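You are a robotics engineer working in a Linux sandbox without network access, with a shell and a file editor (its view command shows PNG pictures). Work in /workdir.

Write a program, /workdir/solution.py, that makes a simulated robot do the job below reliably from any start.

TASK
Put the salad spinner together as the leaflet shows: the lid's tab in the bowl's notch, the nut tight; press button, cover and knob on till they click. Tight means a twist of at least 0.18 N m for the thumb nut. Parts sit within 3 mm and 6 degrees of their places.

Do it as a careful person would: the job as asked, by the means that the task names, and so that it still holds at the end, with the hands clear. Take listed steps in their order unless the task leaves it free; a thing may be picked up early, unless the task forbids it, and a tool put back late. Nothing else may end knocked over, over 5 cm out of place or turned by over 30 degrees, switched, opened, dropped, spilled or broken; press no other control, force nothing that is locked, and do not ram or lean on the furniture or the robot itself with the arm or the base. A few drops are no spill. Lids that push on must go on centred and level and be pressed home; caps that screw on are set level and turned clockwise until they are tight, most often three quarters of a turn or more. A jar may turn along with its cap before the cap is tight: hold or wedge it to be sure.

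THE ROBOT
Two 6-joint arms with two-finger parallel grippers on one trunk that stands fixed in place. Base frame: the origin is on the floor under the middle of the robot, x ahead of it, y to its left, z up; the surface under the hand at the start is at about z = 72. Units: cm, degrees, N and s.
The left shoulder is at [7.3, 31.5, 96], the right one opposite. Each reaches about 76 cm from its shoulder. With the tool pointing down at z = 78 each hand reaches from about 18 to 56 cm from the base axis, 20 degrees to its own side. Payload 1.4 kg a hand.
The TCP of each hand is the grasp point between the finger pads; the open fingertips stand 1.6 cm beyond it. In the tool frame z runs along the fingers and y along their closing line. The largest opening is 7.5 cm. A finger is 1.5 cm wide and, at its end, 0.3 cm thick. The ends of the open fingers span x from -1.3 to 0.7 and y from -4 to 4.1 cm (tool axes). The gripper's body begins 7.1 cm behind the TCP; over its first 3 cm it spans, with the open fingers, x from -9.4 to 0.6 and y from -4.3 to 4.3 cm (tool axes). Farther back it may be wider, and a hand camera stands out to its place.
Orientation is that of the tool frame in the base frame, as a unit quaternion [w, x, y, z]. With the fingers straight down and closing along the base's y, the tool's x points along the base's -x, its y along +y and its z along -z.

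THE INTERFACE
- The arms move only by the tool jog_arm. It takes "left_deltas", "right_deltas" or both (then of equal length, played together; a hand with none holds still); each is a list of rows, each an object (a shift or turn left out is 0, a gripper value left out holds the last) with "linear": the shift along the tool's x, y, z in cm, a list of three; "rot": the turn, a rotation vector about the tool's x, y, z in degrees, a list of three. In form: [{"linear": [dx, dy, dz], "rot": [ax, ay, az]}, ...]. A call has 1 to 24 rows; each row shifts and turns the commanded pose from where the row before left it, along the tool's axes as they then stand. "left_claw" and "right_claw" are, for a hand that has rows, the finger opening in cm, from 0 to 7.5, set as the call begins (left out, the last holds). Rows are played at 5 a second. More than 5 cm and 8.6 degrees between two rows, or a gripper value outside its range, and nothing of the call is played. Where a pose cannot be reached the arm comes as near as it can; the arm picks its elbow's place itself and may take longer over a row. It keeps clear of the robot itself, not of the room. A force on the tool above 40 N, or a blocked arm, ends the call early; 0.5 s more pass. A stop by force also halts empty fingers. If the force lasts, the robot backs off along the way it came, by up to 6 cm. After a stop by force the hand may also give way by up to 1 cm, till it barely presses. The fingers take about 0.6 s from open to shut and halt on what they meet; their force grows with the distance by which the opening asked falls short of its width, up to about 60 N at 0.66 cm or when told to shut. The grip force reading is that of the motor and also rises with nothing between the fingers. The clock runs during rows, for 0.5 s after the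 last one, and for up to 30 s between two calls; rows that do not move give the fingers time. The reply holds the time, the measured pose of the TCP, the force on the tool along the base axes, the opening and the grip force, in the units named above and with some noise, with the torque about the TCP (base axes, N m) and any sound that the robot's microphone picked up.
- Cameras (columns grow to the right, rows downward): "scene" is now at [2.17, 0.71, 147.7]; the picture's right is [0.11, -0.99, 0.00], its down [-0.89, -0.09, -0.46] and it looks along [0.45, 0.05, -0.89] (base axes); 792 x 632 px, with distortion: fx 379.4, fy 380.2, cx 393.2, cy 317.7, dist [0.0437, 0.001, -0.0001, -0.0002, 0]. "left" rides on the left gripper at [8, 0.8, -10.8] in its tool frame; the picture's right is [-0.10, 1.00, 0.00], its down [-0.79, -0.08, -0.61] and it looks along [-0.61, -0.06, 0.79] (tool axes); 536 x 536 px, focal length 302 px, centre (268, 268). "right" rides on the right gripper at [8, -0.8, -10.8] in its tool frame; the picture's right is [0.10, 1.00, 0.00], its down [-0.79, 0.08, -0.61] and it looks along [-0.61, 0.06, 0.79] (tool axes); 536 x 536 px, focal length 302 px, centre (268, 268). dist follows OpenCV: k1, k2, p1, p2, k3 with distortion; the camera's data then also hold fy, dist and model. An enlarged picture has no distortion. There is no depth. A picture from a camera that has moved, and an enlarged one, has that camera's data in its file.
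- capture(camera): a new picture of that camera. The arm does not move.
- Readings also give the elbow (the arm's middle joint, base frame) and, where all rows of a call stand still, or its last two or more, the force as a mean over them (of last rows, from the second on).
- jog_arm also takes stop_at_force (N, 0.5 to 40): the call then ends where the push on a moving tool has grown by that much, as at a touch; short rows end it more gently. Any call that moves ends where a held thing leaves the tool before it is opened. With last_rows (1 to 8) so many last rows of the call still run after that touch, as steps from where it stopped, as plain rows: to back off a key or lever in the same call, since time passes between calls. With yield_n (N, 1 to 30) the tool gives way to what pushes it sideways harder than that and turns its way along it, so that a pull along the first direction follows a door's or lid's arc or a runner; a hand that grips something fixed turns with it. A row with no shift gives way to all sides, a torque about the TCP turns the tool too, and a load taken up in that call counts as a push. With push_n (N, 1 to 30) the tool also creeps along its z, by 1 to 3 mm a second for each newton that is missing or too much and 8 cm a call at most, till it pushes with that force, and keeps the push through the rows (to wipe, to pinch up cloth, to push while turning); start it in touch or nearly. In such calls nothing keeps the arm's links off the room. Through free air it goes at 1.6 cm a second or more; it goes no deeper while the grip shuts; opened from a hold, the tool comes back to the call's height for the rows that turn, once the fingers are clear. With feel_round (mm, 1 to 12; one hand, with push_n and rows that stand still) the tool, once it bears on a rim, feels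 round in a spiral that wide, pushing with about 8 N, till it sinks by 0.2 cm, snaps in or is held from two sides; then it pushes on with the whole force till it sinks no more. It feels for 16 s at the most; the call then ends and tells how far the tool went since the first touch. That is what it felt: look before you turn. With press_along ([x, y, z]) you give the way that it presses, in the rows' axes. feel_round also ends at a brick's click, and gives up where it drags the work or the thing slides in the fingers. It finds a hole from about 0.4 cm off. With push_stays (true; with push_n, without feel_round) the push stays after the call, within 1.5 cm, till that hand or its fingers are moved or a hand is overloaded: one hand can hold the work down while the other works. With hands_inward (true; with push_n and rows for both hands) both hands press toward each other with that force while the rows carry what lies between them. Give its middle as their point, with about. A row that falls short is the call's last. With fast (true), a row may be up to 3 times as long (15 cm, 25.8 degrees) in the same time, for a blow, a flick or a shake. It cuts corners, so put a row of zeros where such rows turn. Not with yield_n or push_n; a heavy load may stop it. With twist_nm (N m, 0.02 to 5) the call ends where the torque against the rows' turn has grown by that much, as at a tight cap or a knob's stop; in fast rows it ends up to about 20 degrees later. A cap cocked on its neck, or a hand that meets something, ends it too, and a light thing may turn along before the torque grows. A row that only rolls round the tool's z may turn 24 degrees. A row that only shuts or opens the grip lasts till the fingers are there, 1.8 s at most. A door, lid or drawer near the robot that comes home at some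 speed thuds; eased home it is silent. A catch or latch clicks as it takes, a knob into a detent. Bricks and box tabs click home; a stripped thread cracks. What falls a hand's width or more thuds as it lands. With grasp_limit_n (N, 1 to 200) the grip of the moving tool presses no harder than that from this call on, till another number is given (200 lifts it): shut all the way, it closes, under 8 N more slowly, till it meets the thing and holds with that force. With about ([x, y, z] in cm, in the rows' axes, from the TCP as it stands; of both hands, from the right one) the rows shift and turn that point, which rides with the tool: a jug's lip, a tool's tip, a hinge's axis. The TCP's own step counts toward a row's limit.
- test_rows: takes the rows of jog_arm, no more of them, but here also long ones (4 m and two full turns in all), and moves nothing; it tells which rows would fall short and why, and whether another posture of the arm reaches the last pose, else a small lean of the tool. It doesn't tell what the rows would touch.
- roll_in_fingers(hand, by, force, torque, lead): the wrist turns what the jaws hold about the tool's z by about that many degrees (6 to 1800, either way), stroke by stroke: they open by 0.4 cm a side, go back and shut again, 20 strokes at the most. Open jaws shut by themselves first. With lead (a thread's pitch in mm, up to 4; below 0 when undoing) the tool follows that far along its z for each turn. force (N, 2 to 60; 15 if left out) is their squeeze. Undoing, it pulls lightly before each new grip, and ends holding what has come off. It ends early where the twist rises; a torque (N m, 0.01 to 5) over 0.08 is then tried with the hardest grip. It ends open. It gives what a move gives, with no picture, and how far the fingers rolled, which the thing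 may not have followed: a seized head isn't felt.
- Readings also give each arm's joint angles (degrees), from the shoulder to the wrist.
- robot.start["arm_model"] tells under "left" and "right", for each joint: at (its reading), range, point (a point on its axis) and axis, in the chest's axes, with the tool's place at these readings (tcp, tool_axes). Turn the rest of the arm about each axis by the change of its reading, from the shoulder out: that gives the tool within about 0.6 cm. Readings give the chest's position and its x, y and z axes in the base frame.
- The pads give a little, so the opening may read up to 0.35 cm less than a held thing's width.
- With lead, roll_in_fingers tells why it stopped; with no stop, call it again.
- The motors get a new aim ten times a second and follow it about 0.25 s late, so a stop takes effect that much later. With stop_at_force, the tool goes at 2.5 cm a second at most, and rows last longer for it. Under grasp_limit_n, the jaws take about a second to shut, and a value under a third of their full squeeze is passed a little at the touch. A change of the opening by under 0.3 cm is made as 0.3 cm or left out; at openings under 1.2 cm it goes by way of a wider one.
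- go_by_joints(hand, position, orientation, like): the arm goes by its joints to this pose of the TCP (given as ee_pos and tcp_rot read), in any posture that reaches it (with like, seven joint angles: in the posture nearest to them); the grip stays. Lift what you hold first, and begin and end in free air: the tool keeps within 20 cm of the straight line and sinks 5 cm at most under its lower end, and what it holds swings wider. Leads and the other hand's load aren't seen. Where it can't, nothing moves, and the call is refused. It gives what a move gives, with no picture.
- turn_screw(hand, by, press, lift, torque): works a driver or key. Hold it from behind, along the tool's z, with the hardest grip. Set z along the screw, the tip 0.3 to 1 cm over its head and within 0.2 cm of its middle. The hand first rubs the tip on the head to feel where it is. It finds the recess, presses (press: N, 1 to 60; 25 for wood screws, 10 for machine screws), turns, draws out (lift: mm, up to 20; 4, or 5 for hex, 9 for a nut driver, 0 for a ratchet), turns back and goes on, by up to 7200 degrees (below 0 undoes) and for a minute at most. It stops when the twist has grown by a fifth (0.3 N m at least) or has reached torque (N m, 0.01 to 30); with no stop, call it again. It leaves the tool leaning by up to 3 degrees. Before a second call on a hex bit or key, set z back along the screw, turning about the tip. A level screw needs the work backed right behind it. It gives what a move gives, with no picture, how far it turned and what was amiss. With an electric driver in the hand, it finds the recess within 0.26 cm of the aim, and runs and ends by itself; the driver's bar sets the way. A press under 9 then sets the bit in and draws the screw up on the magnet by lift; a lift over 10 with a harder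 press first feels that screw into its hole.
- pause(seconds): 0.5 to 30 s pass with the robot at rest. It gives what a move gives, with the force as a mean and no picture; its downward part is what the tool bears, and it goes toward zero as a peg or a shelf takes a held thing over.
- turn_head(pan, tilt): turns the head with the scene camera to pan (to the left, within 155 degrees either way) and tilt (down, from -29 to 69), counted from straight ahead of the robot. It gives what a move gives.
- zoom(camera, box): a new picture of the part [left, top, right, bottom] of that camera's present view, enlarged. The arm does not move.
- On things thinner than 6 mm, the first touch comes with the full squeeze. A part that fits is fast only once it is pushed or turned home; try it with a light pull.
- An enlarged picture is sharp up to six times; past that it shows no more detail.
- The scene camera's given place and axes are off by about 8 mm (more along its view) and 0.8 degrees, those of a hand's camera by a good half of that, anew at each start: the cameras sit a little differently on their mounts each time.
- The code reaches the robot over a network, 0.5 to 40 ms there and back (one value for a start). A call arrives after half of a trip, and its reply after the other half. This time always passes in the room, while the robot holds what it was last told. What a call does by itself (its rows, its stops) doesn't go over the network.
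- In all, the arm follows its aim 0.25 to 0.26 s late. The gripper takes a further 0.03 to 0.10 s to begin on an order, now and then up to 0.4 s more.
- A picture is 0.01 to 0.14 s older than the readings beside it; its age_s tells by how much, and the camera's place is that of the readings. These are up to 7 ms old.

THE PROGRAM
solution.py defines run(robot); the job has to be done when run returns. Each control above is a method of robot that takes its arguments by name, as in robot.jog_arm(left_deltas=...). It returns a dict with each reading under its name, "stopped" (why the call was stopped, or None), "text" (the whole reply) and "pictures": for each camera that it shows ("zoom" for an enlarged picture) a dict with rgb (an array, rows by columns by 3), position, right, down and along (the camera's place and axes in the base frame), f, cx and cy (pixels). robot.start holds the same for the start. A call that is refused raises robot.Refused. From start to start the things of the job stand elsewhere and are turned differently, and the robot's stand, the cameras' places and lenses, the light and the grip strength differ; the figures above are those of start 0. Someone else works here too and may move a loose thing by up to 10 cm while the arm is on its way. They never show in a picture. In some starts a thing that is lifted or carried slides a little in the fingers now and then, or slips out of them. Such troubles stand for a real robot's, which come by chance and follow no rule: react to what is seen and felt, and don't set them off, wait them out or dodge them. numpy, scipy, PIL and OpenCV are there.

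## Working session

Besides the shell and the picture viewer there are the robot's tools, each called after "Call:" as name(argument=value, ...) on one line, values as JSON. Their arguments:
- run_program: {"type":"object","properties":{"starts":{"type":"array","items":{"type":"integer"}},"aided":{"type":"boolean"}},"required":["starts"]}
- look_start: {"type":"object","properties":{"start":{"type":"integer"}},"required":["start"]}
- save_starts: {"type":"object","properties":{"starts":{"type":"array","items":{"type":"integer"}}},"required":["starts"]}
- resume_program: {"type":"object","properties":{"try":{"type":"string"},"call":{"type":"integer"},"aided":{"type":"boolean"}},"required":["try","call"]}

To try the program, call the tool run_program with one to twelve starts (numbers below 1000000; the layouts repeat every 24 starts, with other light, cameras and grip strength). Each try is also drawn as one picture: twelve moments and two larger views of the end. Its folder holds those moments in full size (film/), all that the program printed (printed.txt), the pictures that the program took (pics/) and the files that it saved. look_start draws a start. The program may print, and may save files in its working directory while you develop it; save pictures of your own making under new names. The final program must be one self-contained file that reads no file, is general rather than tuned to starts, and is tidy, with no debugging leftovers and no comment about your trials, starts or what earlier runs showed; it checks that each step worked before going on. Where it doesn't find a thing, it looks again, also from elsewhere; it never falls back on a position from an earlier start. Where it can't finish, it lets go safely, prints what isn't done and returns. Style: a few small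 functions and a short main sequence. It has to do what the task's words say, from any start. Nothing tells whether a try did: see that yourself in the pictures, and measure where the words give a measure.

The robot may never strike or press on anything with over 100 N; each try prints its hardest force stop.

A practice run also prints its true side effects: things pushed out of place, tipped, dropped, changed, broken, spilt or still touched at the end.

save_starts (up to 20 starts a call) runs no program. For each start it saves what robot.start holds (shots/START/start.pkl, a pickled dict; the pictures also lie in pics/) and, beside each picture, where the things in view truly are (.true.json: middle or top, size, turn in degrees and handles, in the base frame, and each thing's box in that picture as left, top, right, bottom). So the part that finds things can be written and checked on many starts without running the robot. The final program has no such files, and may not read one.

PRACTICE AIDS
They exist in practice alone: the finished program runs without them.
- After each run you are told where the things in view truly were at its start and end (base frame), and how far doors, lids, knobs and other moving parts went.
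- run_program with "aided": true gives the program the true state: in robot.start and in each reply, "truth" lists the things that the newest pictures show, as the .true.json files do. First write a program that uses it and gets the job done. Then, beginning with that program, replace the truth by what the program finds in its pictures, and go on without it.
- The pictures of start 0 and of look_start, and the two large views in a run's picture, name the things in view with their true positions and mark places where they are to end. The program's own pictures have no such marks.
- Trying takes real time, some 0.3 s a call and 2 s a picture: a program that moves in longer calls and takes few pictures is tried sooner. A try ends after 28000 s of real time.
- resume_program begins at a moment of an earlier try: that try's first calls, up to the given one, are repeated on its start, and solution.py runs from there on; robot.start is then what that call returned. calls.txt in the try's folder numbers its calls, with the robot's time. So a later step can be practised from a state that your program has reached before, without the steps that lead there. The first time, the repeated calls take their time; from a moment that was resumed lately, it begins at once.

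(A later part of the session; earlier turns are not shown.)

```bash
cd /workdir && cat src/kin.py src/vis.py
```

```text
import functools

import cv2
import numpy as np
from scipy.spatial.transform import Rotation

UP = np.array([0.0, 0.0, 1.0])
SIDE = {'left': 1.0, 'right': -1.0}
LOW = np.array([-140.0, -85.0, -72.0, -175.0, -85.0, -115.0])
HIGH = np.array([140.0, 115.0, 82.0, -5.0, 85.0, 115.0])
FLIP = np.diag([-1.0, 1.0, -1.0])


def unit(v):
    v = np.asarray(v, float)
    return v / np.maximum(np.linalg.norm(v, axis=-1, keepdims=True), 1e-12)


def rot(degrees):
    """Rotation matrix of a rotation vector in degrees."""
    return cv2.Rodrigues(np.radians(np.asarray(degrees, float)))[0]


def rotvec(R):
    return np.degrees(Rotation.from_matrix(R[:3, :3]).as_rotvec())


def pose(p=(0, 0, 0), R=None):
    T = np.eye(4)
    T[:3, 3] = p
    if R is not None:
        T[:3, :3] = R
    return T


def turn(x=0.0, y=0.0, z=0.0):
    return pose(R=rot([x, y, z]))


def inv(T):
    return pose(-T[:3, :3].T @ T[:3, 3], T[:3, :3].T)


def apply(T, points):
    return np.asarray(points, float) @ T[:3, :3].T + T[:3, 3]


def wrap(angle, period=360.0):
    return (angle + period / 2) % period - period / 2


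def forward(side, q):
    """Tool pose for the joint angles (yaw, shoulder, elbow, pitch, swing, roll)."""
    T = pose([6, 30 * SIDE[side], 96]) @ turn(z=q[0]) @ pose([2, 0, 0]) @ turn(y=q[1])
    T = T @ pose([0, 0, 26.4]) @ turn(y=q[2]) @ pose([24.5, 0, 6]) @ turn(y=q[3])
    return T @ pose([0, 0, -7.4]) @ turn(x=q[4]) @ turn(z=q[5]) @ pose([-4.4, 0, -16.63], FLIP)


def inverse(side, T):
    """Joint angles for a tool pose, or for many; beyond reach the elbow comes out past its limit."""
    R = T[..., :3, :3] @ FLIP
    x, y, z = np.moveaxis(T[..., :3, 3] + R @ [4.4, 0, 16.63] - [6, 30 * SIDE[side], 96], -1, 0)
    yaw = np.arctan2(y, x)
    c, s = np.cos(yaw)[..., None], np.sin(yaw)[..., None]
    ahead, across = c * R[..., 0, :] + s * R[..., 1, :], c * R[..., 1, :] - s * R[..., 0, :]
    pitch = np.arctan2(ahead[..., 2], R[..., 2, 2])
    swing, roll = np.arcsin(np.clip(-across[..., 2], -1, 1)), np.arctan2(across[..., 0], across[..., 1])
    r, h = np.hypot(x, y) - 2 + 7.4 * np.sin(pitch), z + 7.4 * np.cos(pitch)
    fore = np.hypot(24.5, 6)
    bend = np.arccos(np.clip((r * r + h * h - 26.4 ** 2 - fore ** 2) / (2 * 26.4 * fore), -1, 1))
    shoulder = np.arctan2(r, h) - np.arctan2(fore * np.sin(bend), 26.4 + fore * np.cos(bend))
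    elbow = bend - np.arctan2(24.5, 6)
    return np.degrees(np.stack([yaw, shoulder, elbow, pitch - shoulder - elbow, swing, roll], -1))


def hand_pose(p, heading, lean):
    """Tool pose whose fingers lean from straight down toward the heading."""
    return pose(p, rot([0, 0, heading]) @ rot([0, -lean, 0]) @ FLIP)


def rise(height):
    return pose([0, 0, height])


def twist(A, B, point=(0, 0, 0)):
    """Shift of a point, and turn, in base axes, that take pose A to pose B."""
    return np.r_[apply(B, point) - apply(A, point), rotvec(B[:3, :3] @ A[:3, :3].T)]


def tilt(T):
    return np.degrees(np.arccos(np.clip(T[2, 2], -1, 1)))


def yaw_of(T):
    return np.degrees(np.arctan2(T[1, 0] - T[0, 1], T[0, 0] + T[1, 1]))


def first(item):
    return item[0]


# ---------------------------------------------------------------- shapes and edge fitting

class Shape:
    """Solids given as lofts (rings x points x 3, bottom up, anticlockwise), with their edges.

    A loft that ends on its first ring is a hoop; any other is capped."""

    def __init__(self, *lofts):
        self.lofts = lofts
        ends, normals, triangles = [], [], []
        for loft in lofts:
            hoop = np.allclose(loft[0], loft[-1])
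            caps = loft[[-2, 1]] if hoop else loft[[0, -1]] * 0 + loft[[0, -1]].mean(1, keepdims=True)
            a = np.concatenate([caps[:1], loft, caps[1:]])
            b = np.roll(a, -1, axis=1)
            n = unit(np.cross(b[1:] - a[:-1], a[1:] - b[:-1]))
            ends += [np.stack([a[1:-1], b[1:-1]], 2), np.stack([a[1:-2], a[2:-1]], 2)]
            normals += [np.stack([n[:-1], n[1:]], 2), np.stack([np.roll(n, 1, axis=1), n], 2)[1:-1]]
            triangles += [np.stack([a[1:-1], b[1:-1], b[2:]], 2), np.stack([a[:-2], b[1:-1], a[1:-1]], 2)]
        self.ends = np.concatenate([e.reshape(-1, 2, 3) for e in ends])
        self.normals = np.concatenate([n.reshape(-1, 2, 3) for n in normals])
        self.triangles = np.concatenate([t.reshape(-1, 3, 3) for t in triangles])
        self.sharp = (self.normals[:, 0] * self.normals[:, 1]).sum(1) < 0.82
        self.points = np.concatenate([loft.reshape(-1, 3) for loft in lofts])
        self.middle = (self.points.min(0) + self.points.max(0)) / 2
        self.radius = np.linalg.norm(self.points - self.middle, axis=1).max()


def loft(*rings, at=(0, 0)):
    """Rings are pairs of a flat outline and its height."""
    return np.array([np.c_[np.add(outline, at), np.full(len(outline), z)] for outline, z in rings])


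def circle(radius, n=40):
    a = np.arange(n) * 2 * np.pi / n
    return np.reshape(radius, (-1, 1)) * np.c_[np.cos(a), np.sin(a)]


def lathe(*profile, at=(0, 0), n=40):
    return loft(*[(circle(r, n), z) for r, z in profile], at=at)


def hoop(inner, outer, bottom, top, at=(0, 0), n=72):
    return lathe((inner, bottom), (outer, bottom), (outer, top), (inner, top), (inner, bottom), at=at, n=n)


def prism(outline, bottom, top, at=(0, 0)):
    return loft((outline, bottom), (outline, top), at=at)


def oblong(length, width, corner=0.0):
    signs = np.array([[1, 1], [-1, 1], [-1, -1], [1, -1]])
    centres = signs * [length / 2 - corner, width / 2 - corner]
    if not corner:
        return centres
    arcs = circle(corner, 24)
    return np.concatenate([c + np.roll(arcs, -6 * k, axis=0)[:7] for k, c in enumerate(centres)])


def cog(teeth, flank, phase=0.0):
    """Outline of a gear; the flank lists (radius, half width) from root to tip."""
    half = [(r, np.arcsin(w / r)) for r, w in flank]
    tooth = np.array([(r, -a) for r, a in half] + half[::-1])
    a = (np.arange(teeth)[:, None] * 2 * np.pi / teeth + tooth[:, 1] + np.radians(phase)).ravel()
    return np.tile(tooth[:, 0], teeth)[:, None] * np.c_[np.cos(a), np.sin(a)]


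class View:
    """A picture without distortion, and the pose of its camera."""

    def __init__(self, picture, camera=None):
        self.rgb = np.ascontiguousarray(picture['rgb'])
        self.f, self.centre = picture['f'], np.array([picture['cx'], picture['cy']]) - 0.5
        self.size = np.array(self.rgb.shape[1::-1])
        self.camera = camera_pose(picture) if camera is None else camera
        self.eye = self.camera[:3, 3]
        self.smooth = cv2.GaussianBlur(self.rgb.astype(np.float32), (0, 0), 0.8)

    def project(self, points):
        p = (points - self.eye) @ self.camera[:3, :3]
        depth = np.maximum(p[..., 2], 0.5)
        return p[..., :2] / depth[..., None] * self.f + self.centre, depth

    def ray(self, pixel):
        return unit(self.camera[:3, :3] @ np.r_[(pixel - self.centre) / self.f, 1])

    def at_height(self, pixel, z):
        ray = self.ray(pixel)
        return self.eye + ray * (z - self.eye[2]) / min(ray[2], -0.02)

    def sample(self, pixels):
        xy = pixels.astype(np.float32)
        return cv2.remap(self.smooth, xy[..., 0], xy[..., 1], cv2.INTER_LINEAR, borderMode=cv2.BORDER_REPLICATE)


def camera_pose(picture):
    axes = np.array([picture['right'], picture['down'], picture['along']], float).T
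    return pose(picture['position'], Rotation.from_matrix(axes).as_matrix())


def cross2(a, b):
    return a[..., 0] * b[..., 1] - a[..., 1] * b[..., 0]


def hidden(view, points, triangles):
    """Which points lie behind any of the triangles."""
    uv, depth = view.project(points)
    corners, depths = view.project(triangles)
    area = cross2(corners[:, 1] - corners[:, 0], corners[:, 2] - corners[:, 0])
    corners, depths, area = corners[area < -1e-6], depths[area < -1e-6], area[area < -1e-6]
    low, high = corners.min(1), corners.max(1)
    u, v = uv[:, :1], uv[:, 1:]
    i, j = np.nonzero((u >= low[:, 0]) & (u <= high[:, 0]) & (v >= low[:, 1]) & (v <= high[:, 1]))
    d = corners[j] - uv[i, None]
    share = cross2(d[:, [1, 2, 0]], d[:, [2, 0, 1]]) / area[j, None]
    covered = (share >= 0).all(1) & ((share / depths[j]).sum(1) * (depth[i] - 0.02) > 1)
    return np.bincount(i[covered], minlength=len(points)) > 0


def outline(view, shape, T, blockers=(), count=700):
    """Points of the shape's creases and contours that the view shows, and their directions."""
    eye = apply(inv(T), view.eye)
    facing = (shape.normals * (eye - shape.ends[:, :1])).sum(2) > 0
    edges = np.nonzero((facing[:, 0] != facing[:, 1]) | (shape.sharp & facing.any(1)))[0]
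    uv = view.project(apply(T, shape.ends[edges]))[0]
    near = ((uv.max(1) > 0) & (uv.min(1) < view.size)).all(1)
    length = np.minimum(np.linalg.norm(uv[:, 1] - uv[:, 0], axis=1), 400) * near + 1e-9
    total = np.cumsum(length)
    steps = np.arange(0.5, count) * total[-1] / count
    k = np.searchsorted(total, steps)
    edges, share = edges[k], (total[k] - steps) / length[k]
    along = shape.ends[edges, 1] - shape.ends[edges, 0]
    points = shape.ends[edges, 0] + along * share[:, None]
    lifted = apply(T, points + 0.012 * unit(shape.normals[edges].sum(1)))
    uv = view.project(lifted)[0]
    seen = ((uv > 3) & (uv < view.size - 4)).all(1)
    for body, place in [*blockers, (shape, T)]:
        seen[seen] = ~hidden(view, lifted[seen], apply(place, body.triangles))
    return points[seen], unit(along[seen])


def edge_offsets(view, points, along, reach):
    """For each point: the edge's normal in the picture, the way to the likeliest edge, its clarity."""
    uv = view.project(points)[0]
    tangent = unit(view.project(points + 0.01 * along)[0] - uv)
    normal = tangent[:, ::-1] * [1, -1]
    step = max(0.7, reach / 10)
    way = np.arange(-int(2.5 * reach / step) - 3, int(2.5 * reach / step) + 4) * step
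    line = uv[:, None] + way[:, None] * normal[:, None]
    sides = [view.sample(line + k * (1.5 + step) * tangent[:, None]) for k in (-1, 0, 1)]
    colour = sum(sides) / 3
    rise = np.linalg.norm(colour[:, 2:] - colour[:, :-2], axis=2) / (2 * step) ** 0.6
    slant = np.linalg.norm(sides[2] - sides[0], axis=2)[:, 2:-2] / (2 * step) ** 0.6
    before, peak, after = rise[:, :-2], rise[:, 1:-1], rise[:, 2:]
    contrast = np.maximum(peak - 0.4 * slant, 0) / (1.2 + 0.012 * colour[:, 2:-2].mean(2))
    clarity = contrast ** 2 / (contrast ** 2 + 1) * ((peak > before) & (peak >= after))
    way = way[2:-2] + 0.5 * step * (after - before) / np.maximum(2 * peak - before - after, 1e-6)
    best = np.argmax(clarity * np.exp(-0.5 * (way / reach) ** 2), axis=1)
    rows = np.arange(len(uv))
    return normal, np.where(clarity[rows, best] > 0, way[rows, best], 0), clarity[rows, best]


def pixel_slopes(view, points, normal, pivot):
    """How far the points move along their normals for a shift, and a turn about the pivot."""
    p = (points - view.eye) @ view.camera[:3, :3]
    g = np.c_[normal, -(normal * p[:, :2]).sum(1) / p[:, 2]] * (view.f / p[:, 2:]) @ view.camera[:3, :3].T
    return np.c_[g, np.cross(points - pivot, g) * np.radians(1)]


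def nudged(T, step, pivot):
    return pose(pivot + step[:3], rot(step[3:])) @ pose(-pivot) @ T


def fit(view, shape, T, blockers=(), reach=(12, 6, 3, 1.5), doubt=(1.0, 10.0), count=700):
    """Draw the pose onto the picture's edges. Gives the pose and the share of edges that match.

    The doubt (cm and degrees, or one for each base axis) tells how far the first pose may be off."""
    stiffness = np.repeat(1 / np.square(doubt), 6 // len(doubt))
    gone, score = np.zeros(6), 0.0
    for span in reach:
        local, along = outline(view, shape, T, blockers, count)
        if len(local) < 12:
            return T, 0.0
        for _ in range(3):
            points, pivot = apply(T, local), apply(T, shape.middle)
            normal, way, clarity = edge_offsets(view, points, along @ T[:3, :3].T, span)
            slopes, step = pixel_slopes(view, points, normal, pivot), np.zeros(6)
            for scale in (span, 0.6 * span, 0.35 * span):
                weight = clarity / (1 + ((way - slopes @ step) / scale) ** 2) ** 2 / (2 * span) ** 2
                step = np.linalg.solve(slopes.T @ (slopes * weight[:, None]) + np.diag(stiffness),
                                       slopes.T @ (weight * way) - stiffness * gone)
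            T, gone = nudged(T, step, pivot), gone + step
        score = np.mean(clarity * np.exp(-0.5 * ((way - slopes @ step) / (0.6 * span)) ** 2))
    return T, float(score)


def edge_maps(view, shrink, liking=None):
    """Clarity of edges in a shrunken picture, one spread map for each of eight directions."""
    small = cv2.resize(view.smooth, None, fx=1 / shrink, fy=1 / shrink, interpolation=cv2.INTER_AREA)
    gx, gy = cv2.Sobel(small, -1, 1, 0) / 4, cv2.Sobel(small, -1, 0, 1) / 4
    xx, yy, xy = (gx * gx).sum(2), (gy * gy).sum(2), (gx * gy).sum(2)
    clarity = (xx + yy) / (xx + yy + (3 + 0.08 * small.mean(2)) ** 2)
    if liking is not None:
        clarity *= cv2.dilate(cv2.resize(liking.astype(np.float32), small.shape[1::-1]), np.ones((3, 3)))
    angle = np.arctan2(2 * xy, xx - yy)
    maps = [clarity * np.maximum(np.cos(angle - k * np.pi / 4), 0) ** 2 for k in range(8)]
    return np.array([cv2.GaussianBlur(cv2.dilate(m.astype(np.float32), np.ones((3, 3))), (0, 0), 1.0) for m in maps])


def search(view, shape, guesses, slack, liking=None, blockers=(), keep=5, doubt=(1.5, 15.0)):
    """Slide each guess up to slack (cm) across the picture, and fit the best. Gives (score, pose), best first."""
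    depth = view.project(apply(guesses[0], shape.middle))[1]
    shrink = max(1.5, shape.radius * view.f / depth / 30)
    span = int(slack * view.f / depth / shrink) + 1
    maps = np.pad(edge_maps(view, shrink, liking), ((0, 0), (span, span + 2), (span, span + 2)))
    windows = np.lib.stride_tricks.sliding_window_view(maps, (2 * span + 1, 2 * span + 1), axis=(1, 2))
    found = []
    for T in guesses:
        local, along = outline(view, shape, T, blockers, 160)
        if len(local) < 10:
            continue
        points = apply(T, local)
        uv = view.project(points)[0]
        way = view.project(points + 0.01 * along @ T[:3, :3].T)[0] - uv
        direction = np.round(np.arctan2(way[:, 0], -way[:, 1]) * 8 / np.pi).astype(int) % 8
        u, v = (uv / shrink).astype(int).T
        scores = windows[direction, v, u].mean(0)
        down, right = np.array(np.unravel_index(scores.argmax(), scores.shape)) - span
        found.append((scores.max(), pose(view.camera[:3, :2] @ [right, down] * shrink * depth / view.f) @ T))
    found.sort(key=first, reverse=True)
    reach = np.geomspace(2.5 * shrink, 1.8, 4)
    fits = [fit(view, shape, T, blockers, reach, doubt, 350)[::-1] for _, T in found[:keep]]
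    return sorted(fits, key=first, reverse=True)
```

```bash
cd /workdir && cat src/models.py src/parts.py
```

```text
# ---------------------------------------------------------------- the parts, in cm

FINGER = np.array([[[-8.5, 0.18, -7.0], [0.82, 0.18, -7.0], [0.82, 3.0, -7.0], [-8.5, 2.6, -7.0]],
                   [[-4.5, 0.18, -3.0], [0.82, 0.18, -3.5], [0.82, 1.43, -3.5], [-4.5, 1.06, -3.0]],
                   [[-1.59, 0.0, 0.3], [0.79, 0.0, -1.45], [0.79, 0.61, -1.45], [-1.59, 0.35, 0.3]],
                   [[-0.48, 0.0, 1.43], [0.57, 0.0, 1.44], [0.57, 0.27, 1.44], [-0.48, 0.27, 1.43]]])


def fingertips(opening):
    """The ends of both fingers in the tool frame, as the hand camera sees them."""
    one = FINGER[1:] + [0, opening / 2, 0]
    shape = Shape(one, one[:, ::-1] * [1, -1, 1])
    root = (shape.ends[:, :, 2] < -2.9).all(1)
    shape.normals[root], shape.sharp[root] = 0, False
    return shape


def hand_shape(opening, margin):
    """Fingers, body and camera of a hand, for what they hide."""
    one = FINGER + [0, opening / 2, 0] + margin * np.array([[-1, -1, 1], [1, -1, 1], [1, 1, 1], [-1, 1, 1]])
    return Shape(one, one[:, ::-1] * [1, -1, 1], prism(oblong(10, 9), -26, -7.1, at=(-4.4, 0)))


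def crank_outline():
    arc = circle(0.7, 24)
    half = np.concatenate([[5.9, 0.27] + arc[:7], [[1.4, 1.4]], [-0.7, 0.7] + arc[6:13]])
    return np.concatenate([half, half[::-1] * [1, -1]])


def plug(outline, z, at=(0, 0), depth=0.2):
    """The mouth of a hole at this height."""
    return prism(outline, *sorted((z - depth, z)), at=at)


AXLE, BOSS, PIN = (3.456, 0), (-6.0, 0), (5.5, 0)
SHAFT = [lathe((0.77, 0), (0.77, 2.45), (0.62, 2.6)), prism(oblong(0.79, 0.79), 2.6, 4.0)]
SHAPES = {
    'bowl': Shape(lathe((8.03, 0), (8.03, 0.37), (9.49, 9.93), (7.6, 1.8), (7.1, 0.9), (6.2, 0.45), (0.01, 0.4), n=72),
                  lathe((1.4, 0.55), (1.4, 1.05)), lathe((0.5, 1.05), (0.5, 2.35), (0.1, 2.75), n=24),
                  np.array([[[-1.27, y, 8.97], [0, y, 7.34], [1.27, y, 8.97]] for y in (-9.43, -9.46)])),
    'basket': Shape(lathe((7.06, 0), (8.25, 6.52), (8.45, 6.52), (8.45, 7.39), (7.99, 7.39), (7.99, 6.52), (6.7, 1.8),
                          (6.3, 0.9), (5.5, 0.3), (0.01, 0.1), n=72), lathe((1.3, 0.3), (1.3, 1.08)), plug(circle(0.56), 1.08)),
    'drive plate': Shape(lathe((8.45, -0.3), (8.45, 0), n=72), *SHAFT,
                         *[apply(turn(z=45 * k), prism(oblong(6.58, 0.16), 0, 0.13, at=(4.49, 0))) for k in range(8)]),
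    'lid': Shape(lathe((9.7, -0.4), (9.7, 0), n=72), plug(circle(1.22), 0), lathe((0.9, 0), (0.9, 0.85), at=AXLE),
                 lathe((0.38, 0.85), (0.38, 5.38), (0.29, 5.48), at=AXLE, n=24),
                 lathe((1.5, 0), (1.5, 1.4), at=BOSS), plug(circle(1.2), 1.4, BOSS),
                 *[prism(oblong(2.36, 0.2), 0, 0.32, at=(x, y)) for x in (-0.4, 4.23) for y in (-3.11, 3.11)],
                 prism(oblong(2.0, 1.15), -0.8, 0, at=(0, -9.5))),
    'bush': Shape(lathe((1.15, 0), (1.15, 0.6)), lathe((1.6, 0.6), (1.6, 1.4)), plug(circle(0.853), 1.4),
                  plug(circle(0.853), 0, depth=-0.2)),
    'small gear': Shape(prism(cog(12, [(0.88, 0.155), (1.12, 0.125), (1.323, 0.054)]), 0, 0.9), lathe((0.88, 0.9), (0.88, 1.7)),
                        plug(oblong(0.886, 0.886), 1.7), plug(oblong(0.886, 0.886), 0, depth=-0.2)),
    'large gear': Shape(prism(cog(24, [(1.997, 0.154), (2.25, 0.124), (2.443, 0.053)], 7.5), 0, 0.9), lathe((1.02, 0.9), (1.02, 2.6)),
                        prism(oblong(1.4, 1.4), 2.6, 3.5), plug(circle(0.443, 24), 3.5), plug(circle(0.443, 24), 0, depth=-0.2)),
    'button': Shape(lathe((0.85, 0), (1.0, 0.15), (1.0, 1.42)), lathe((1.4, 1.42), (1.4, 2.31), (0.7, 2.48), (0.01, 2.5))),
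    'cover': Shape(loft((oblong(8.7, 5.8, 1.13), 0), (oblong(8.7, 5.8, 1.13), 2.9), (oblong(8.1, 5.2, 0.83), 3.2)),
                   plug(circle(1.12), 3.2, (1.41, 0)), plug(oblong(8.2, 5.3, 0.88), 0, depth=-0.2)),
    'crank': Shape(prism(crank_outline(), 0, 0.9), plug(oblong(1.5, 1.5), 0.9), plug(oblong(1.5, 1.5), 0, depth=-0.2),
                   lathe((0.4, 0.9), (0.4, 2.48), (0.28, 2.6), at=PIN, n=24)),
    'nut': Shape(lathe((1.31, 0), (1.31, 1.2), (1.11, 1.5)), plug(circle(0.45, 24), 0, depth=-0.2)),
    'knob': Shape(lathe((1.09, 0), (1.09, 1.8), (1.245, 2.6), (1.095, 3.1), (0.57, 3.3)), plug(circle(0.55, 24), 0, depth=-0.2)),
}


TABLE, BOARD = 72.0, 72.8
# Windows of hue, saturation and brightness (as a multiple of the picture's median).
COLOURS = {'white': ((-99, 199), (-1, 55), (1.12, 9)), 'black': ((-99, 199), (-1, 100), (0, 0.58)),
           'green': ((35, 68), (100, 999), (0.3, 9)), 'yellow': ((17.5, 30), (165, 999), (0.4, 9)),
           'orange': ((7, 16.5), (172, 999), (0.5, 9)), 'red': ((-8, 6), (140, 999), (0.4, 9))}
SPOKES = {'drive plate': 8, 'small gear': 12, 'large gear': 24}
# Turns after which a part looks nearly, but not quite, the same.
TWINS = {'drive plate': (0, 45), 'lid': (0, -8, 8), 'small gear': (0, 30, 60), 'large gear': range(0, 90, 15), 'cover': (0, 180)}
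ROUND = range(0, 360, 15)
LID_TOP = 10.3


class Part:
    """What is known of a part.

    blob: core radius, outer radius and height of its patch of colour; period: the turn that leaves it unchanged (0 if round);
    leaning, lying: the tilts at which it may be found on an edge or on its side;
    holds: (point where the fingertips may cross it, headings of the hand, width), best first;
    seat: its origin in the bowl's frame; gates: heights over the seat where it must be centred, and how well;
    drop: how far over the seat it may be let go."""

    def __init__(self, name, colour=None, blob=None, period=0, leaning=(), lying=(), holds=(), seat=None, gates=(), drop=0.1):
        self.name, self.shape, self.colour, self.blob = name, SHAPES[name], colour, blob
        self.period, self.leaning, self.lying = period, leaning, lying
        self.seat, self.gates, self.drop = seat, gates, drop
        self.big = self.shape.radius > 6
        self.pose, self.placed = None, False
        grips = [(pose(point) @ hand_pose((0, 0, 0), heading, lean) @ pose([-0.2, 0, max(abs(lean) - 45, 0) / 50 - 1.44]),
                  width, 0.6 * point_rank) for point_rank, (points, headings, width) in enumerate(holds)
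                 for point, heading in zip(np.broadcast_to(points, (len(headings), 3)), headings) for lean in range(-180, 180, 5)]
        self.grips = [np.array(column) for column in zip(*grips)]

    def attitudes(self):
        """The ways it may be turned as it lies about."""
        spins = np.arange(3) * 120 / SPOKES[self.name] if self.name in SPOKES else np.arange(0, self.period or 1, 15)
        flat = [turn(y=angle) @ turn(z=spin) for angle in ([0] if self.big else [0, 180]) for spin in spins]
        leaning = [turn(z=a) @ turn(y=angle) @ turn(z=spin - a) for angle in self.leaning
                   for a in range(0, 360, 60 if angle < 25 else 30) for spin in spins]
        lying = [turn(z=a) @ turn(y=angle) @ turn(z=spin) for angle in self.lying
                 for a in range(0, 360, 30) for spin in (spins if self.period < 360 else (0, 90, 180, 270))]
        return flat + leaning + lying

    def odds(self, T):
        """Parts mostly stand upright."""
        return 1.0 if tilt(T) < 4 or self.name == 'knob' else 0.85 if self.name == 'crank' and tilt(T) > 40 else 0.96


def make_parts():
    """The parts in the leaflet's order."""
    rim = [[apply(turn(z=a), (0, y, z)) for a in ROUND for y in (8.22, -8.22)] for z in (6.45, 6.7)]
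    parts = [
        Part('bowl'),
        Part('basket', 'green', (7.0, 15.0, 4.0), holds=[(points, np.repeat(ROUND, 2), 0.46) for points in rim],
             seat=(0, 0, 1.05), gates=[(9.5, 0.5), (2.2, 0.15)], drop=1.0),
        Part('drive plate', 'white', (7.0, 13.0, 1.7), 90,
             holds=[((0, 0, 1.0), ROUND, 1.54), ((0, 0, 1.7), ROUND, 1.54), ((0, 0, 2.9), ROUND, 0.8)],
             seat=(0, 0, 8.75), gates=[(2.6, 0.25), (1.1, 0.1)]),
        Part('lid', 'white', (8.0, 14.0, 1.8), 360,
             holds=[((*AXLE, 2.0), ROUND, 0.76), ((*AXLE, 3.2), ROUND, 0.76), ((*BOSS, 0.5), ROUND, 3.0)],
             seat=(0, 0, LID_TOP), gates=[(3.8, 0.25), (1.1, 0.1)]),
        Part('bush', 'black', (1.7, 3.5, 1.2), 0, (20, 40), (90,), [((0, 0, 0.7), ROUND, 3.2), ((0, 0, 0.95), ROUND, 3.2)],
             seat=(0, 0, LID_TOP - 0.6), gates=[(3.5, 0.15), (2.0, 0.06)], drop=0.3),
        Part('small gear', 'yellow', (1.3, 3.0, 1.2), 90, (20, 38), (70, 112),
             [((0, 0, 0.42), ROUND, 2.6), ((0, 0, 0.6), ROUND, 2.6), ((0, 0, 1.15), ROUND, 1.76)],
             seat=(0, 0, LID_TOP + 1.1), gates=[(1.65, 0.04)], drop=0.2),
        Part('large gear', 'orange', (2.5, 5.0, 1.5), 90, (17,), (120,), [((0, 0, 1.4), ROUND, 2.04), ((0, 0, 1.9), ROUND, 2.04)],
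             seat=(*AXLE, LID_TOP + 0.85), gates=[(4.9, 0.06)], drop=0.2),
        Part('button', 'red', (1.6, 3.5, 1.6), 0, (30, 100), (73,), [((0, 0, 1.45), ROUND, 2.8), ((0, 0, 0.8), ROUND, 2.8)],
             seat=(*BOSS, LID_TOP + 0.2), gates=[(1.5, 0.07)], drop=0.6),
        Part('cover', 'green', (4.0, 8.0, 2.5), 360, (9,), (90,), [((0, 0, 1.5), (0, 180), 5.8), ((0, 0, 2.1), (0, 180), 5.8)],
             seat=(AXLE[0] - 1.41, 0, LID_TOP), gates=[(5.8, 0.4), (2.9, 0.15), (1.7, 0.08)], drop=0.3),
        Part('crank', 'white', (2.2, 6.0, 1.2), 360, (18,), (90, 163), [((0.6, 0, 0.42), (0, 180), 2.8), ((0.6, 0, 0.6), (0, 180), 2.8)],
             seat=(*AXLE, LID_TOP + 3.47), gates=[(2.3, 0.15), (1.15, 0.04)], drop=0.2),
        Part('nut', 'black', (1.5, 3.5, 1.2), 0, (18, 35), (90,), [((0, 0, 0.45), ROUND, 2.6), ((0, 0, 0.7), ROUND, 2.6)],
             seat=(*AXLE, LID_TOP + 4.37), gates=[(1.4, 0.06)], drop=0.8),
        Part('knob', 'green', (1.6, 3.8, 1.7), 0, (60, 110), (86,), [((0, 0, 1.2), ROUND, 2.4), ((0, 0, 1.8), ROUND, 2.4)],
             seat=(AXLE[0] + PIN[0], 0, LID_TOP + 4.37), gates=[(2.0, 0.06)], drop=0.6)]
    return {part.name: part for part in parts}
```

```bash
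cd /workdir && cat src/survey.py src/arm.py src/plan.py
```

```text
# ---------------------------------------------------------------- finding the parts

def likeness(view, colour):
    """Which pixels of the view have this colour."""
    hsv = cv2.cvtColor(view.smooth / 255, cv2.COLOR_RGB2HSV) * [0.5, 255, 1]
    hsv[..., 0] = (hsv[..., 0] + 20) % 180 - 20
    hsv[..., 2] /= np.median(hsv[..., 2])
    low, high = np.transpose(COLOURS[colour])
    return ((hsv > low) & (hsv < high)).all(2)


def silhouette(view, shape, T):
    mask = np.zeros(view.rgb.shape[:2], np.uint8)
    for corners in np.clip(view.project(apply(T, shape.triangles))[0], -3000, 3000).round().astype(np.int32):
        cv2.fillConvexPoly(mask, corners, 1)
    return mask


def blobs(view, part, known):
    """Places on the table with a patch of the part's colour and size, likeliest first."""
    if part.name == 'bowl':
        guesses = [pose([x, y, TABLE]) for x in (40, 52, 64) for y in range(-48, 49, 12)]
        fits = search(view, part.shape, guesses, 7, keep=8, doubt=(1.0, 0.5))
        return [view.at_height(view.project(apply(T, part.shape.middle))[0], TABLE + part.shape.middle[2]) for _, T in fits]
    if part.colour == 'white':
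        mask = view.smooth.min(2) / np.median(view.smooth.max(2))
    else:
        mask = likeness(view, part.colour).astype(np.float32)
    for other in known:
        if other.colour == part.colour:
            mask[cv2.dilate(silhouette(view, other.shape, other.pose), np.ones((5, 5))) > 0] = np.median(mask)
    core, around, height = part.blob
    x, y = np.mgrid[15:90:0.3, -78:78:0.3]
    grid = np.dstack([x, y, np.full_like(x, TABLE + height)])
    uv = view.project(grid)[0].astype(np.float32)
    plan = cv2.GaussianBlur(cv2.remap(mask, uv[..., 0], uv[..., 1], cv2.INTER_LINEAR), (0, 0), core / 0.6)
    ring = [np.roll(plan, shift, (0, 1)) for shift in circle(around / 0.3, 12).round().astype(int)]
    response = (plan - np.sort(ring, axis=0)[-3]) * (x > 23) * (x < 78)
    peaks = (response >= cv2.dilate(response, np.ones((int(around * 4) | 1,) * 2))) & (response > 0.08)
    return grid[peaks][np.argsort(-response[peaks])]


def resting(part, attitude, x, y, floor):
    """The part's pose, so turned, with its middle over (x, y) and its lowest point on the floor."""
    points, middle = apply(attitude, part.shape.points), apply(attitude, part.shape.middle)
    return pose([x - middle[0], y - middle[1], floor - points[:, 2].min()]) @ attitude


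def overlap(view, part, T, liking, blockers):
    """How well the part's colour fills its silhouette and ends with it; 1 where colour tells nothing."""
    if part.big or part.colour == 'white':
        return 1.0
    inside = silhouette(view, part.shape, T)
    width = int(0.25 * view.f / view.project(T[:3, 3])[1]) + 2
    around = cv2.dilate(inside, np.ones((2 * width + 1,) * 2)) > 0
    for body, place in blockers:
        around &= silhouette(view, body, place) == 0
    inside, liking = (inside > 0) & around, liking & around
    return min(1.0, 0.25 + (inside & liking).sum() / max(1, (inside | liking).sum()))


def polish(view, shape, T, blockers, doubt):
    """Fit afresh from poses close by, since edges that lie close together are easily mistaken."""
    best = fit(view, shape, T, blockers, (3, 1.8), doubt)[::-1]
    for _ in range(3):
        score, T = best
        pivot = apply(T, shape.middle)
        depth = view.project(pivot)[1]
        size = min(0.03 * shape.radius + 0.04, 8 * depth / view.f)
        axes = np.array([*view.camera[:3, :2].T, unit(pivot - view.eye) * min(depth / shape.radius, 3 * doubt[0] / size)])
        for shift in np.r_[axes, -axes, 2 * axes[2:], -2 * axes[2:]] * size:
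            best = max(best, fit(view, shape, pose(shift) @ T, blockers, (4, 2.5, 1.8), doubt, 400)[::-1], key=first)
        if best[0] < score + 0.02:
            break
    return best


def match(view, part, guesses, slack, doubt, blockers=()):
    """The best fit near any of the guesses, as (score, pose); edges and colour both count."""
    liking = None if part.big else likeness(view, part.colour)
    fits = search(view, part.shape, guesses, slack, liking, blockers, 5 if part.big else 10, doubt)
    if not fits:
        return 0.0, guesses[0]
    T = max(fits, key=lambda item: item[0] * overlap(view, part, item[1], liking, blockers) * part.odds(item[1]))[1]
    if part.name == 'bowl':
        T = mark_turn(view, T)
    score, T = polish(view, part.shape, T, blockers, doubt)
    if part.name in TWINS:
        twins = [T @ turn(z=a) for a in TWINS[part.name]]
        score, T = max((fit(view, part.shape, P, blockers, (6, 3, 1.8), doubt, 1500)[::-1] for P in twins), key=first)
    return score * overlap(view, part, T, liking, blockers), T


def mark_turn(view, T):
    """Turn the bowl's pose so that its mark lies on the green triangle under the notch."""
    green = cv2.GaussianBlur(likeness(view, 'green').astype(np.float32), (0, 0), 3)
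    poses = [T @ turn(z=a) for a in range(0, 360, 2)]
    probes = [[0, -9.4, 8.4], [-1.5, -9.2, 7.6], [1.5, -9.2, 7.6], [0, -9.4, 9.6]]
    uv = view.project(np.array([apply(P, probes) for P in poses]))[0].astype(np.float32)
    seen = cv2.remap(green, uv[..., 0], uv[..., 1], cv2.INTER_LINEAR)
    return poses[np.argmax(seen[:, 0] - seen[:, 1:].max(1))]


def locate(view, part, spot, floors, doubt):
    """Fit the part, however it lies on one of the floors, to the patch of colour at the spot."""
    pixel, guesses = view.project(spot)[0], []
    for floor in floors:
        for attitude in part.attitudes():
            level = apply(resting(part, attitude, 0, 0, floor), part.shape.middle)[2]
            guesses.append(resting(part, attitude, *view.at_height(pixel, level)[:2], floor))
    return match(view, part, guesses, min(4.0, 0.8 + 0.7 * part.shape.radius), doubt)


# ---------------------------------------------------------------- cameras and arms

class Camera:
    def __init__(self, robot, name, picture):
        self.robot, self.name = robot, name
        self.f, self.centre = picture['f'], np.array([picture['cx'], picture['cy']])
        self.size = np.array(picture['rgb'].shape[1::-1])

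    def look(self, place, points, margin):
        """The view from this pose, enlarged on the points with a margin in cm."""
        points = np.reshape(apply(inv(place), points), (-1, 3))
        depth = np.maximum(points[:, 2:], 3)
        uv, pad = points[:, :2] / depth * self.f + self.centre, margin * self.f / depth
        low, high = np.clip((uv - pad).min(0), 0, self.size), np.clip((uv + pad).max(0), 0, self.size)
        half = self.size * np.clip(((high - low) / self.size).max(), 1 / 6, 0.99) / 2
        middle = np.clip((low + high) / 2, half, self.size - half)
        box = [int(round(v)) for v in np.r_[middle - half, middle + half]]
        return View(self.robot.zoom(camera=self.name, box=box)['pictures']['zoom'], place)


class Head:
    """The scene camera, turned to the table once and for all. Its frame, made level, is the world's."""

    def __init__(self, robot):
        robot.turn_head(pan=0, tilt=57)
        picture = robot.capture(camera='scene')['pictures']['scene']
        self.camera, self.pose = Camera(robot, 'scene', picture), camera_pose(picture)

    def look(self, points=((28, 64, TABLE), (28, -64, TABLE), (80, 0, TABLE)), margin=0.0):
        return self.camera.look(self.pose, points, margin)


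class Arm:
    """One arm. It learns how its joints' readings are off, and by how much friction leaves them behind their aims."""
    JERK = np.array([0.25, 0.12, 0.3, 0.12, 0.08, 0.15])
    SUBSETS = [np.array([(k >> j) & 1 for j in range(6)], bool) for k in range(1, 64)]

    def __init__(self, robot, side):
        self.robot, self.side = robot, side
        self.camera = Camera(robot, side, robot.start['pictures'][side])
        self.rising = np.array([0.5, 0.9, 0.7, 1.1, 0.7, 0.7])
        self.falling = np.array([-0.5, -1.2, -0.8, -1.1, -0.7, -0.7])
        self.offsets = np.zeros(9)
        self.doubt = np.diag(np.square([1.5, 1.0, 1.5, 3.0, 2.5, 2.0, 1.5, 1.5, 0.6]))
        self.read(robot.start)
        self.aim = self.pose
        self.lens = inv(self.pose) @ camera_pose(robot.start['pictures'][side])
        self.held = None

    def place(self, q):
        return pose(self.offsets[6:]) @ forward(self.side, q + self.offsets[:6])

    def joints(self, T):
        return inverse(self.side, pose(-self.offsets[6:]) @ T) - self.offsets[:6]

    def jacobian(self, point=(0, 0, 0)):
        return np.array([twist(self.pose, self.place(self.q + 0.1 * e), point) * 10 for e in np.eye(6)]).T

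    def read(self, reply):
        self.reply = reply
        w, x, y, z = reply[self.side + '_tcp_rot']
        self.q = inverse(self.side, pose(reply[self.side + '_ee_pos'], Rotation.from_quat([x, y, z, w]).as_matrix()))
        self.pose = self.place(self.q)
        self.opening = reply[self.side + '_grip_width']
        return reply

    def learn(self, seen, known):
        """Correct the offsets from a thing of known pose as the hand camera shows it; its turn about the upright is left out."""
        point = apply(inv(self.pose), seen[:3, 3])
        J = np.c_[self.jacobian(point), np.eye(6)[:, :3]][:5]
        error = np.r_[known[:3, 3] - seen[:3, 3], np.degrees(np.cross(seen[:3, 2], known[:3, 2]))[:2]]
        self.doubt += np.diag(np.square([0.15] * 6 + [0.05] * 3))
        gain = self.doubt @ J.T @ np.linalg.inv(J @ self.doubt @ J.T + np.diag(np.square([0.1, 0.1, 0.1, 0.2, 0.2])))
        self.offsets += gain @ error
        self.doubt -= gain @ J @ self.doubt
        self.pose = self.place(self.q)

    def play(self, aims, claw=None, **options):
        """Send joint aims as rows; gives why the arm was stopped, if it was."""
        rows = []
        for q in aims:
            T = forward(self.side, q)
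            step = inv(self.aim) @ T
            shift, spin = step[:3, 3], rotvec(step)
            n = int(max(np.linalg.norm(shift) / 4.5, np.linalg.norm(spin) / 8)) + 1
            rows += [{'linear': (rot(-spin * k / n) @ shift / n).tolist(), 'rot': (spin / n).tolist()} for k in range(n)]
            self.aim = T
        if claw is not None:
            options[self.side + '_claw'] = float(np.clip(claw, 0, 7.5))
        for k in range(0, len(rows), 24):
            reply = self.read(self.robot.jog_arm(**{self.side + '_deltas': rows[k:k + 24]}, **options))
            dbg_reply(self, reply)
            if reply['stopped']:
                self.aim = forward(self.side, self.q)
                return reply['stopped']
        return None

    def lead(self, motion):
        """The lag to expect in joints that move by this much; a joint at rest is aimed at mid-play."""
        return (self.rising + self.falling) / 2 + np.clip(motion / 0.03, -1, 1) * (self.rising - self.falling) / 2

    def step(self, motion, learn=True):
        """Move the joints by a little, and learn their lag from how far they went."""
        before, aim = self.q, self.q + motion + self.lead(motion)
        self.play([aim, aim])
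        short = np.clip(before + motion - self.q, -0.5, 0.5)
        stuck = np.abs(self.q - before) < 0.08
        change = np.where(stuck, short + 0.08 * np.sign(motion), 0.5 * short) * learn
        self.rising = np.clip(self.rising + change * (motion > 0), -0.5, 2.5)
        self.falling = np.clip(self.falling + change * (motion < 0), -3.5, 0.5)
        dbg('      step', motion, 'went', self.q - before, level=2)

    def settle(self, target, tolerance, point=(0, 0, 0), tries=6, learn=True):
        """Bring a tool point within the tolerance (base axes) of the target, by the steadiest joints."""
        tolerance = np.asarray(tolerance, float)
        for _ in range(tries):
            error = twist(self.pose, target, point) / tolerance
            if np.abs(error).max() < 1:
                return True
            J = self.jacobian(point) / tolerance[:, None]
            options = []
            for use in self.SUBSETS:
                motion = np.zeros(6)
                motion[use] = np.linalg.solve(J[:, use].T @ J[:, use] + 0.02 * np.eye(use.sum()), J[:, use].T @ error)
                options.append((np.sum((J @ motion - error) ** 2) + np.sum((J * self.JERK * use) ** 2), motion))
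            self.step(np.clip(self.q + min(options, key=first)[1], LOW - 2, HIGH + 2) - self.q, learn)
        return False

    def go(self, *targets, pace=3.0, **options):
        """Through the poses in turn, by joint steps of about the pace in cm."""
        q, aims, lead = self.q, [], self.lead(np.zeros(6))
        for T in targets:
            goal = np.clip(self.joints(T), LOW, HIGH)
            way = twist(self.place(q), self.place(goal))
            length = max(np.linalg.norm(way[:3]), np.linalg.norm(way[3:]) / 2.2)
            if length > 0.05:
                n = int(length / pace) + 2
                shares = (1 - np.cos(np.arange(1, n + 1) * np.pi / n)) / 4 + np.arange(1, n + 1) / n / 2
                aims += [q + (goal - q) * share + self.lead(goal - q) for share in shares]
                q = goal
        aims = aims or [q + lead]
        return self.play(aims + aims[-1:], **options)

    def slide(self, target, pace=1.0, **options):
        """To the target along a straight line."""
        way = twist(self.pose, target)
        n = int(np.linalg.norm(way[:3]) / pace) + 1
        path = [self.q] + [np.clip(self.joints(nudged(self.pose, way * (k + 1) / n, self.pose[:3, 3])), LOW, HIGH) for k in range(n)]
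        aims = [q + self.lead(q - before) for before, q in zip(path, path[1:])]
        return self.play(aims + aims[-1:], **options)

    def grip(self, opening, rows=5, **options):
        return self.play([self.q + self.lead(np.zeros(6))] * rows, claw=opening, **options)

    def look(self, points, margin):
        return self.camera.look(self.pose @ self.lens, points, margin)

    def blocker(self, margin=0.08):
        return hand_shape(self.opening, margin), self.pose


# ---------------------------------------------------------------- choosing how to take a part

def solids(things):
    """Each loft of the (shape, pose, wall) things as a box with round corners; with a wall, as a tube."""
    frames, sizes = [], []
    for shape, T, wall in things:
        for points in (piece.reshape(-1, 3) for piece in shape.lofts):
            middle, half = (points.max(0) + points.min(0)) / 2, np.ptp(points, axis=0) / 2
            corner = (half[:2].sum() - np.abs(points - middle)[:, :2].sum(1).max()) / (2 - np.sqrt(2))
            frames.append(inv(T @ pose(middle)))
            sizes.append([*half, min(corner, *half[:2]), wall or 99])
    return np.array(frames), np.array(sizes)


def hand_points(opening):
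    """Points on the hand and on its camera's line of sight, each with the room it needs."""
    shares = np.r_[0:2:0.2, 2:3.01:0.125]
    rings = np.array([np.interp(shares, range(4), column) for column in FINGER.reshape(4, -1).T]).T.reshape(-1, 4, 3)
    one = np.concatenate([rings[:, a] + (rings[:, b] - rings[:, a]) * s for a, b in ((0, 1), (3, 2)) for s in np.linspace(0, 1, 4)])
    one = np.c_[one + [0, opening / 2, 0], 0.1 + 0.1 * np.maximum(-one[:, 2], 0)]
    body = [[x, y, z, 1.5] for x in (-9.4, -6, -2.7, 0.6) for y in (-4.3, -1.5, 1.5, 4.3) for z in (-7.5, -11, -15)]
    camera = [[8.5, 0, -11.4, 3.1], [4, 0, -10.5, 2.0], *([8 * s, 0, -10.8 * s, 0.2] for s in (0.35, 0.5, 0.65, 0.8))]
    return np.concatenate([one, one * [1, -1, 1, 1], body, camera])


def room(T, hand, obstacles, floor):
    """How far the hand, in this pose, stays clear of the obstacles and of the floor."""
    points, need = apply(T, hand[:, :3]), hand[:, 3]
    frames, sizes = obstacles
    near = np.linalg.norm(frames[:, :3] @ T[:, 3], axis=1) < np.linalg.norm(sizes[:, :3], axis=1) + 20
    frames, sizes = frames[near], sizes[near, None]
    d = np.abs(points @ frames[:, :3, :3].transpose(0, 2, 1) + frames[:, None, :3, 3]) - sizes[..., :3]
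    flat = d[..., :2] + sizes[..., 3:4]
    side = np.linalg.norm(np.maximum(flat, 0), axis=2) + np.minimum(flat.max(2), 0) - sizes[..., 3]
    side = np.maximum(side, -side - sizes[..., 4])
    distance = np.hypot(np.maximum(side, 0), np.maximum(d[..., 2], 0)) + np.minimum(np.maximum(side, d[..., 2]), 0)
    ground = points[:, 2] - np.where(need > 1.4, BOARD, floor)
    return (np.minimum(distance.min(0, initial=99), ground) - need).min()


def strain(q):
    """How awkward these joint angles are; endless near their limits."""
    cost = (q[..., 4] / 45) ** 2 + (q[..., 5] / 65) ** 2 + (np.maximum(-30 - q[..., 2], 0) / 16) ** 2
    return np.where(((q > LOW + 6) & (q < HIGH - 6)).all(-1), cost, np.inf)


class Move:
    """A way to take a part from where it lies to a goal."""

    def __init__(self, cost, arm, grip, width, goal):
        self.cost, self.arm, self.grip, self.width, self.goal = cost, arm, grip, width, goal


def best_move(arms, part, start, goals, obstacles, on_table=False):
    """The least awkward move with room for the hand at both ends, or None."""
    grips, widths, costs = part.grips
    own = [(part.shape, start, None)] * (part.name != 'basket')
    at_start, at_goal = solids(obstacles + own), solids(obstacles)
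    floor = apply(start, part.shape.points)[:, 2].min()
    if min(abs(tilt(start) - flat) for flat in (0, 180, *part.lying)) > 4:
        floor += 0.6
    options = []
    for arm in arms:
        here = costs + strain(arm.joints(start @ grips)) + 9 * np.maximum(0.8 + (start @ grips)[:, 2, 2], 0) ** 2
        usable = np.nonzero(np.isfinite(here) & ((start @ grips)[:, 2, 2] < -0.3))[0]
        ends = np.array(goals)[:, None] @ grips[usable]
        there = strain(arm.joints(ends)) + 9 * np.maximum(0.8 + ends[..., 2, 2], 0) ** 2
        options += [(here[usable[k]] + there[g, k], arm, usable[k], g) for g, k in zip(*np.nonzero(np.isfinite(there)))]
    options.sort(key=first)
    known = {}

    def clear(T, opening, things, ground):
        key = (np.round(T, 2) + 0.0).tobytes(), opening, id(things)
        if key not in known:
            known[key] = room(T, hand_points_at(opening), things, ground)
        return known[key]

    best = None
    for cost, arm, k, g in options:
        if best and cost > best.cost:
            break
        taking = clear(start @ grips[k], min(widths[k] + 1.4, 7.5), at_start, floor)
        if taking < 0:
            continue
        leaving = 1.0 if part.name == 'basket' and not on_table else clear(
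            rise(0.1 if on_table else part.drop) @ goals[g] @ grips[k], widths[k] + 0.7, at_goal, TABLE)
        if leaving < 0:
            continue
        cost += 3 * max(0.15 - taking, 0) + 3 * max(0.15 - leaving, 0)
        if not best or cost < best.cost:
            best = Move(cost, arm, grips[k], widths[k], goals[g])
    return best


hand_points_at = functools.lru_cache(None)(hand_points)
```

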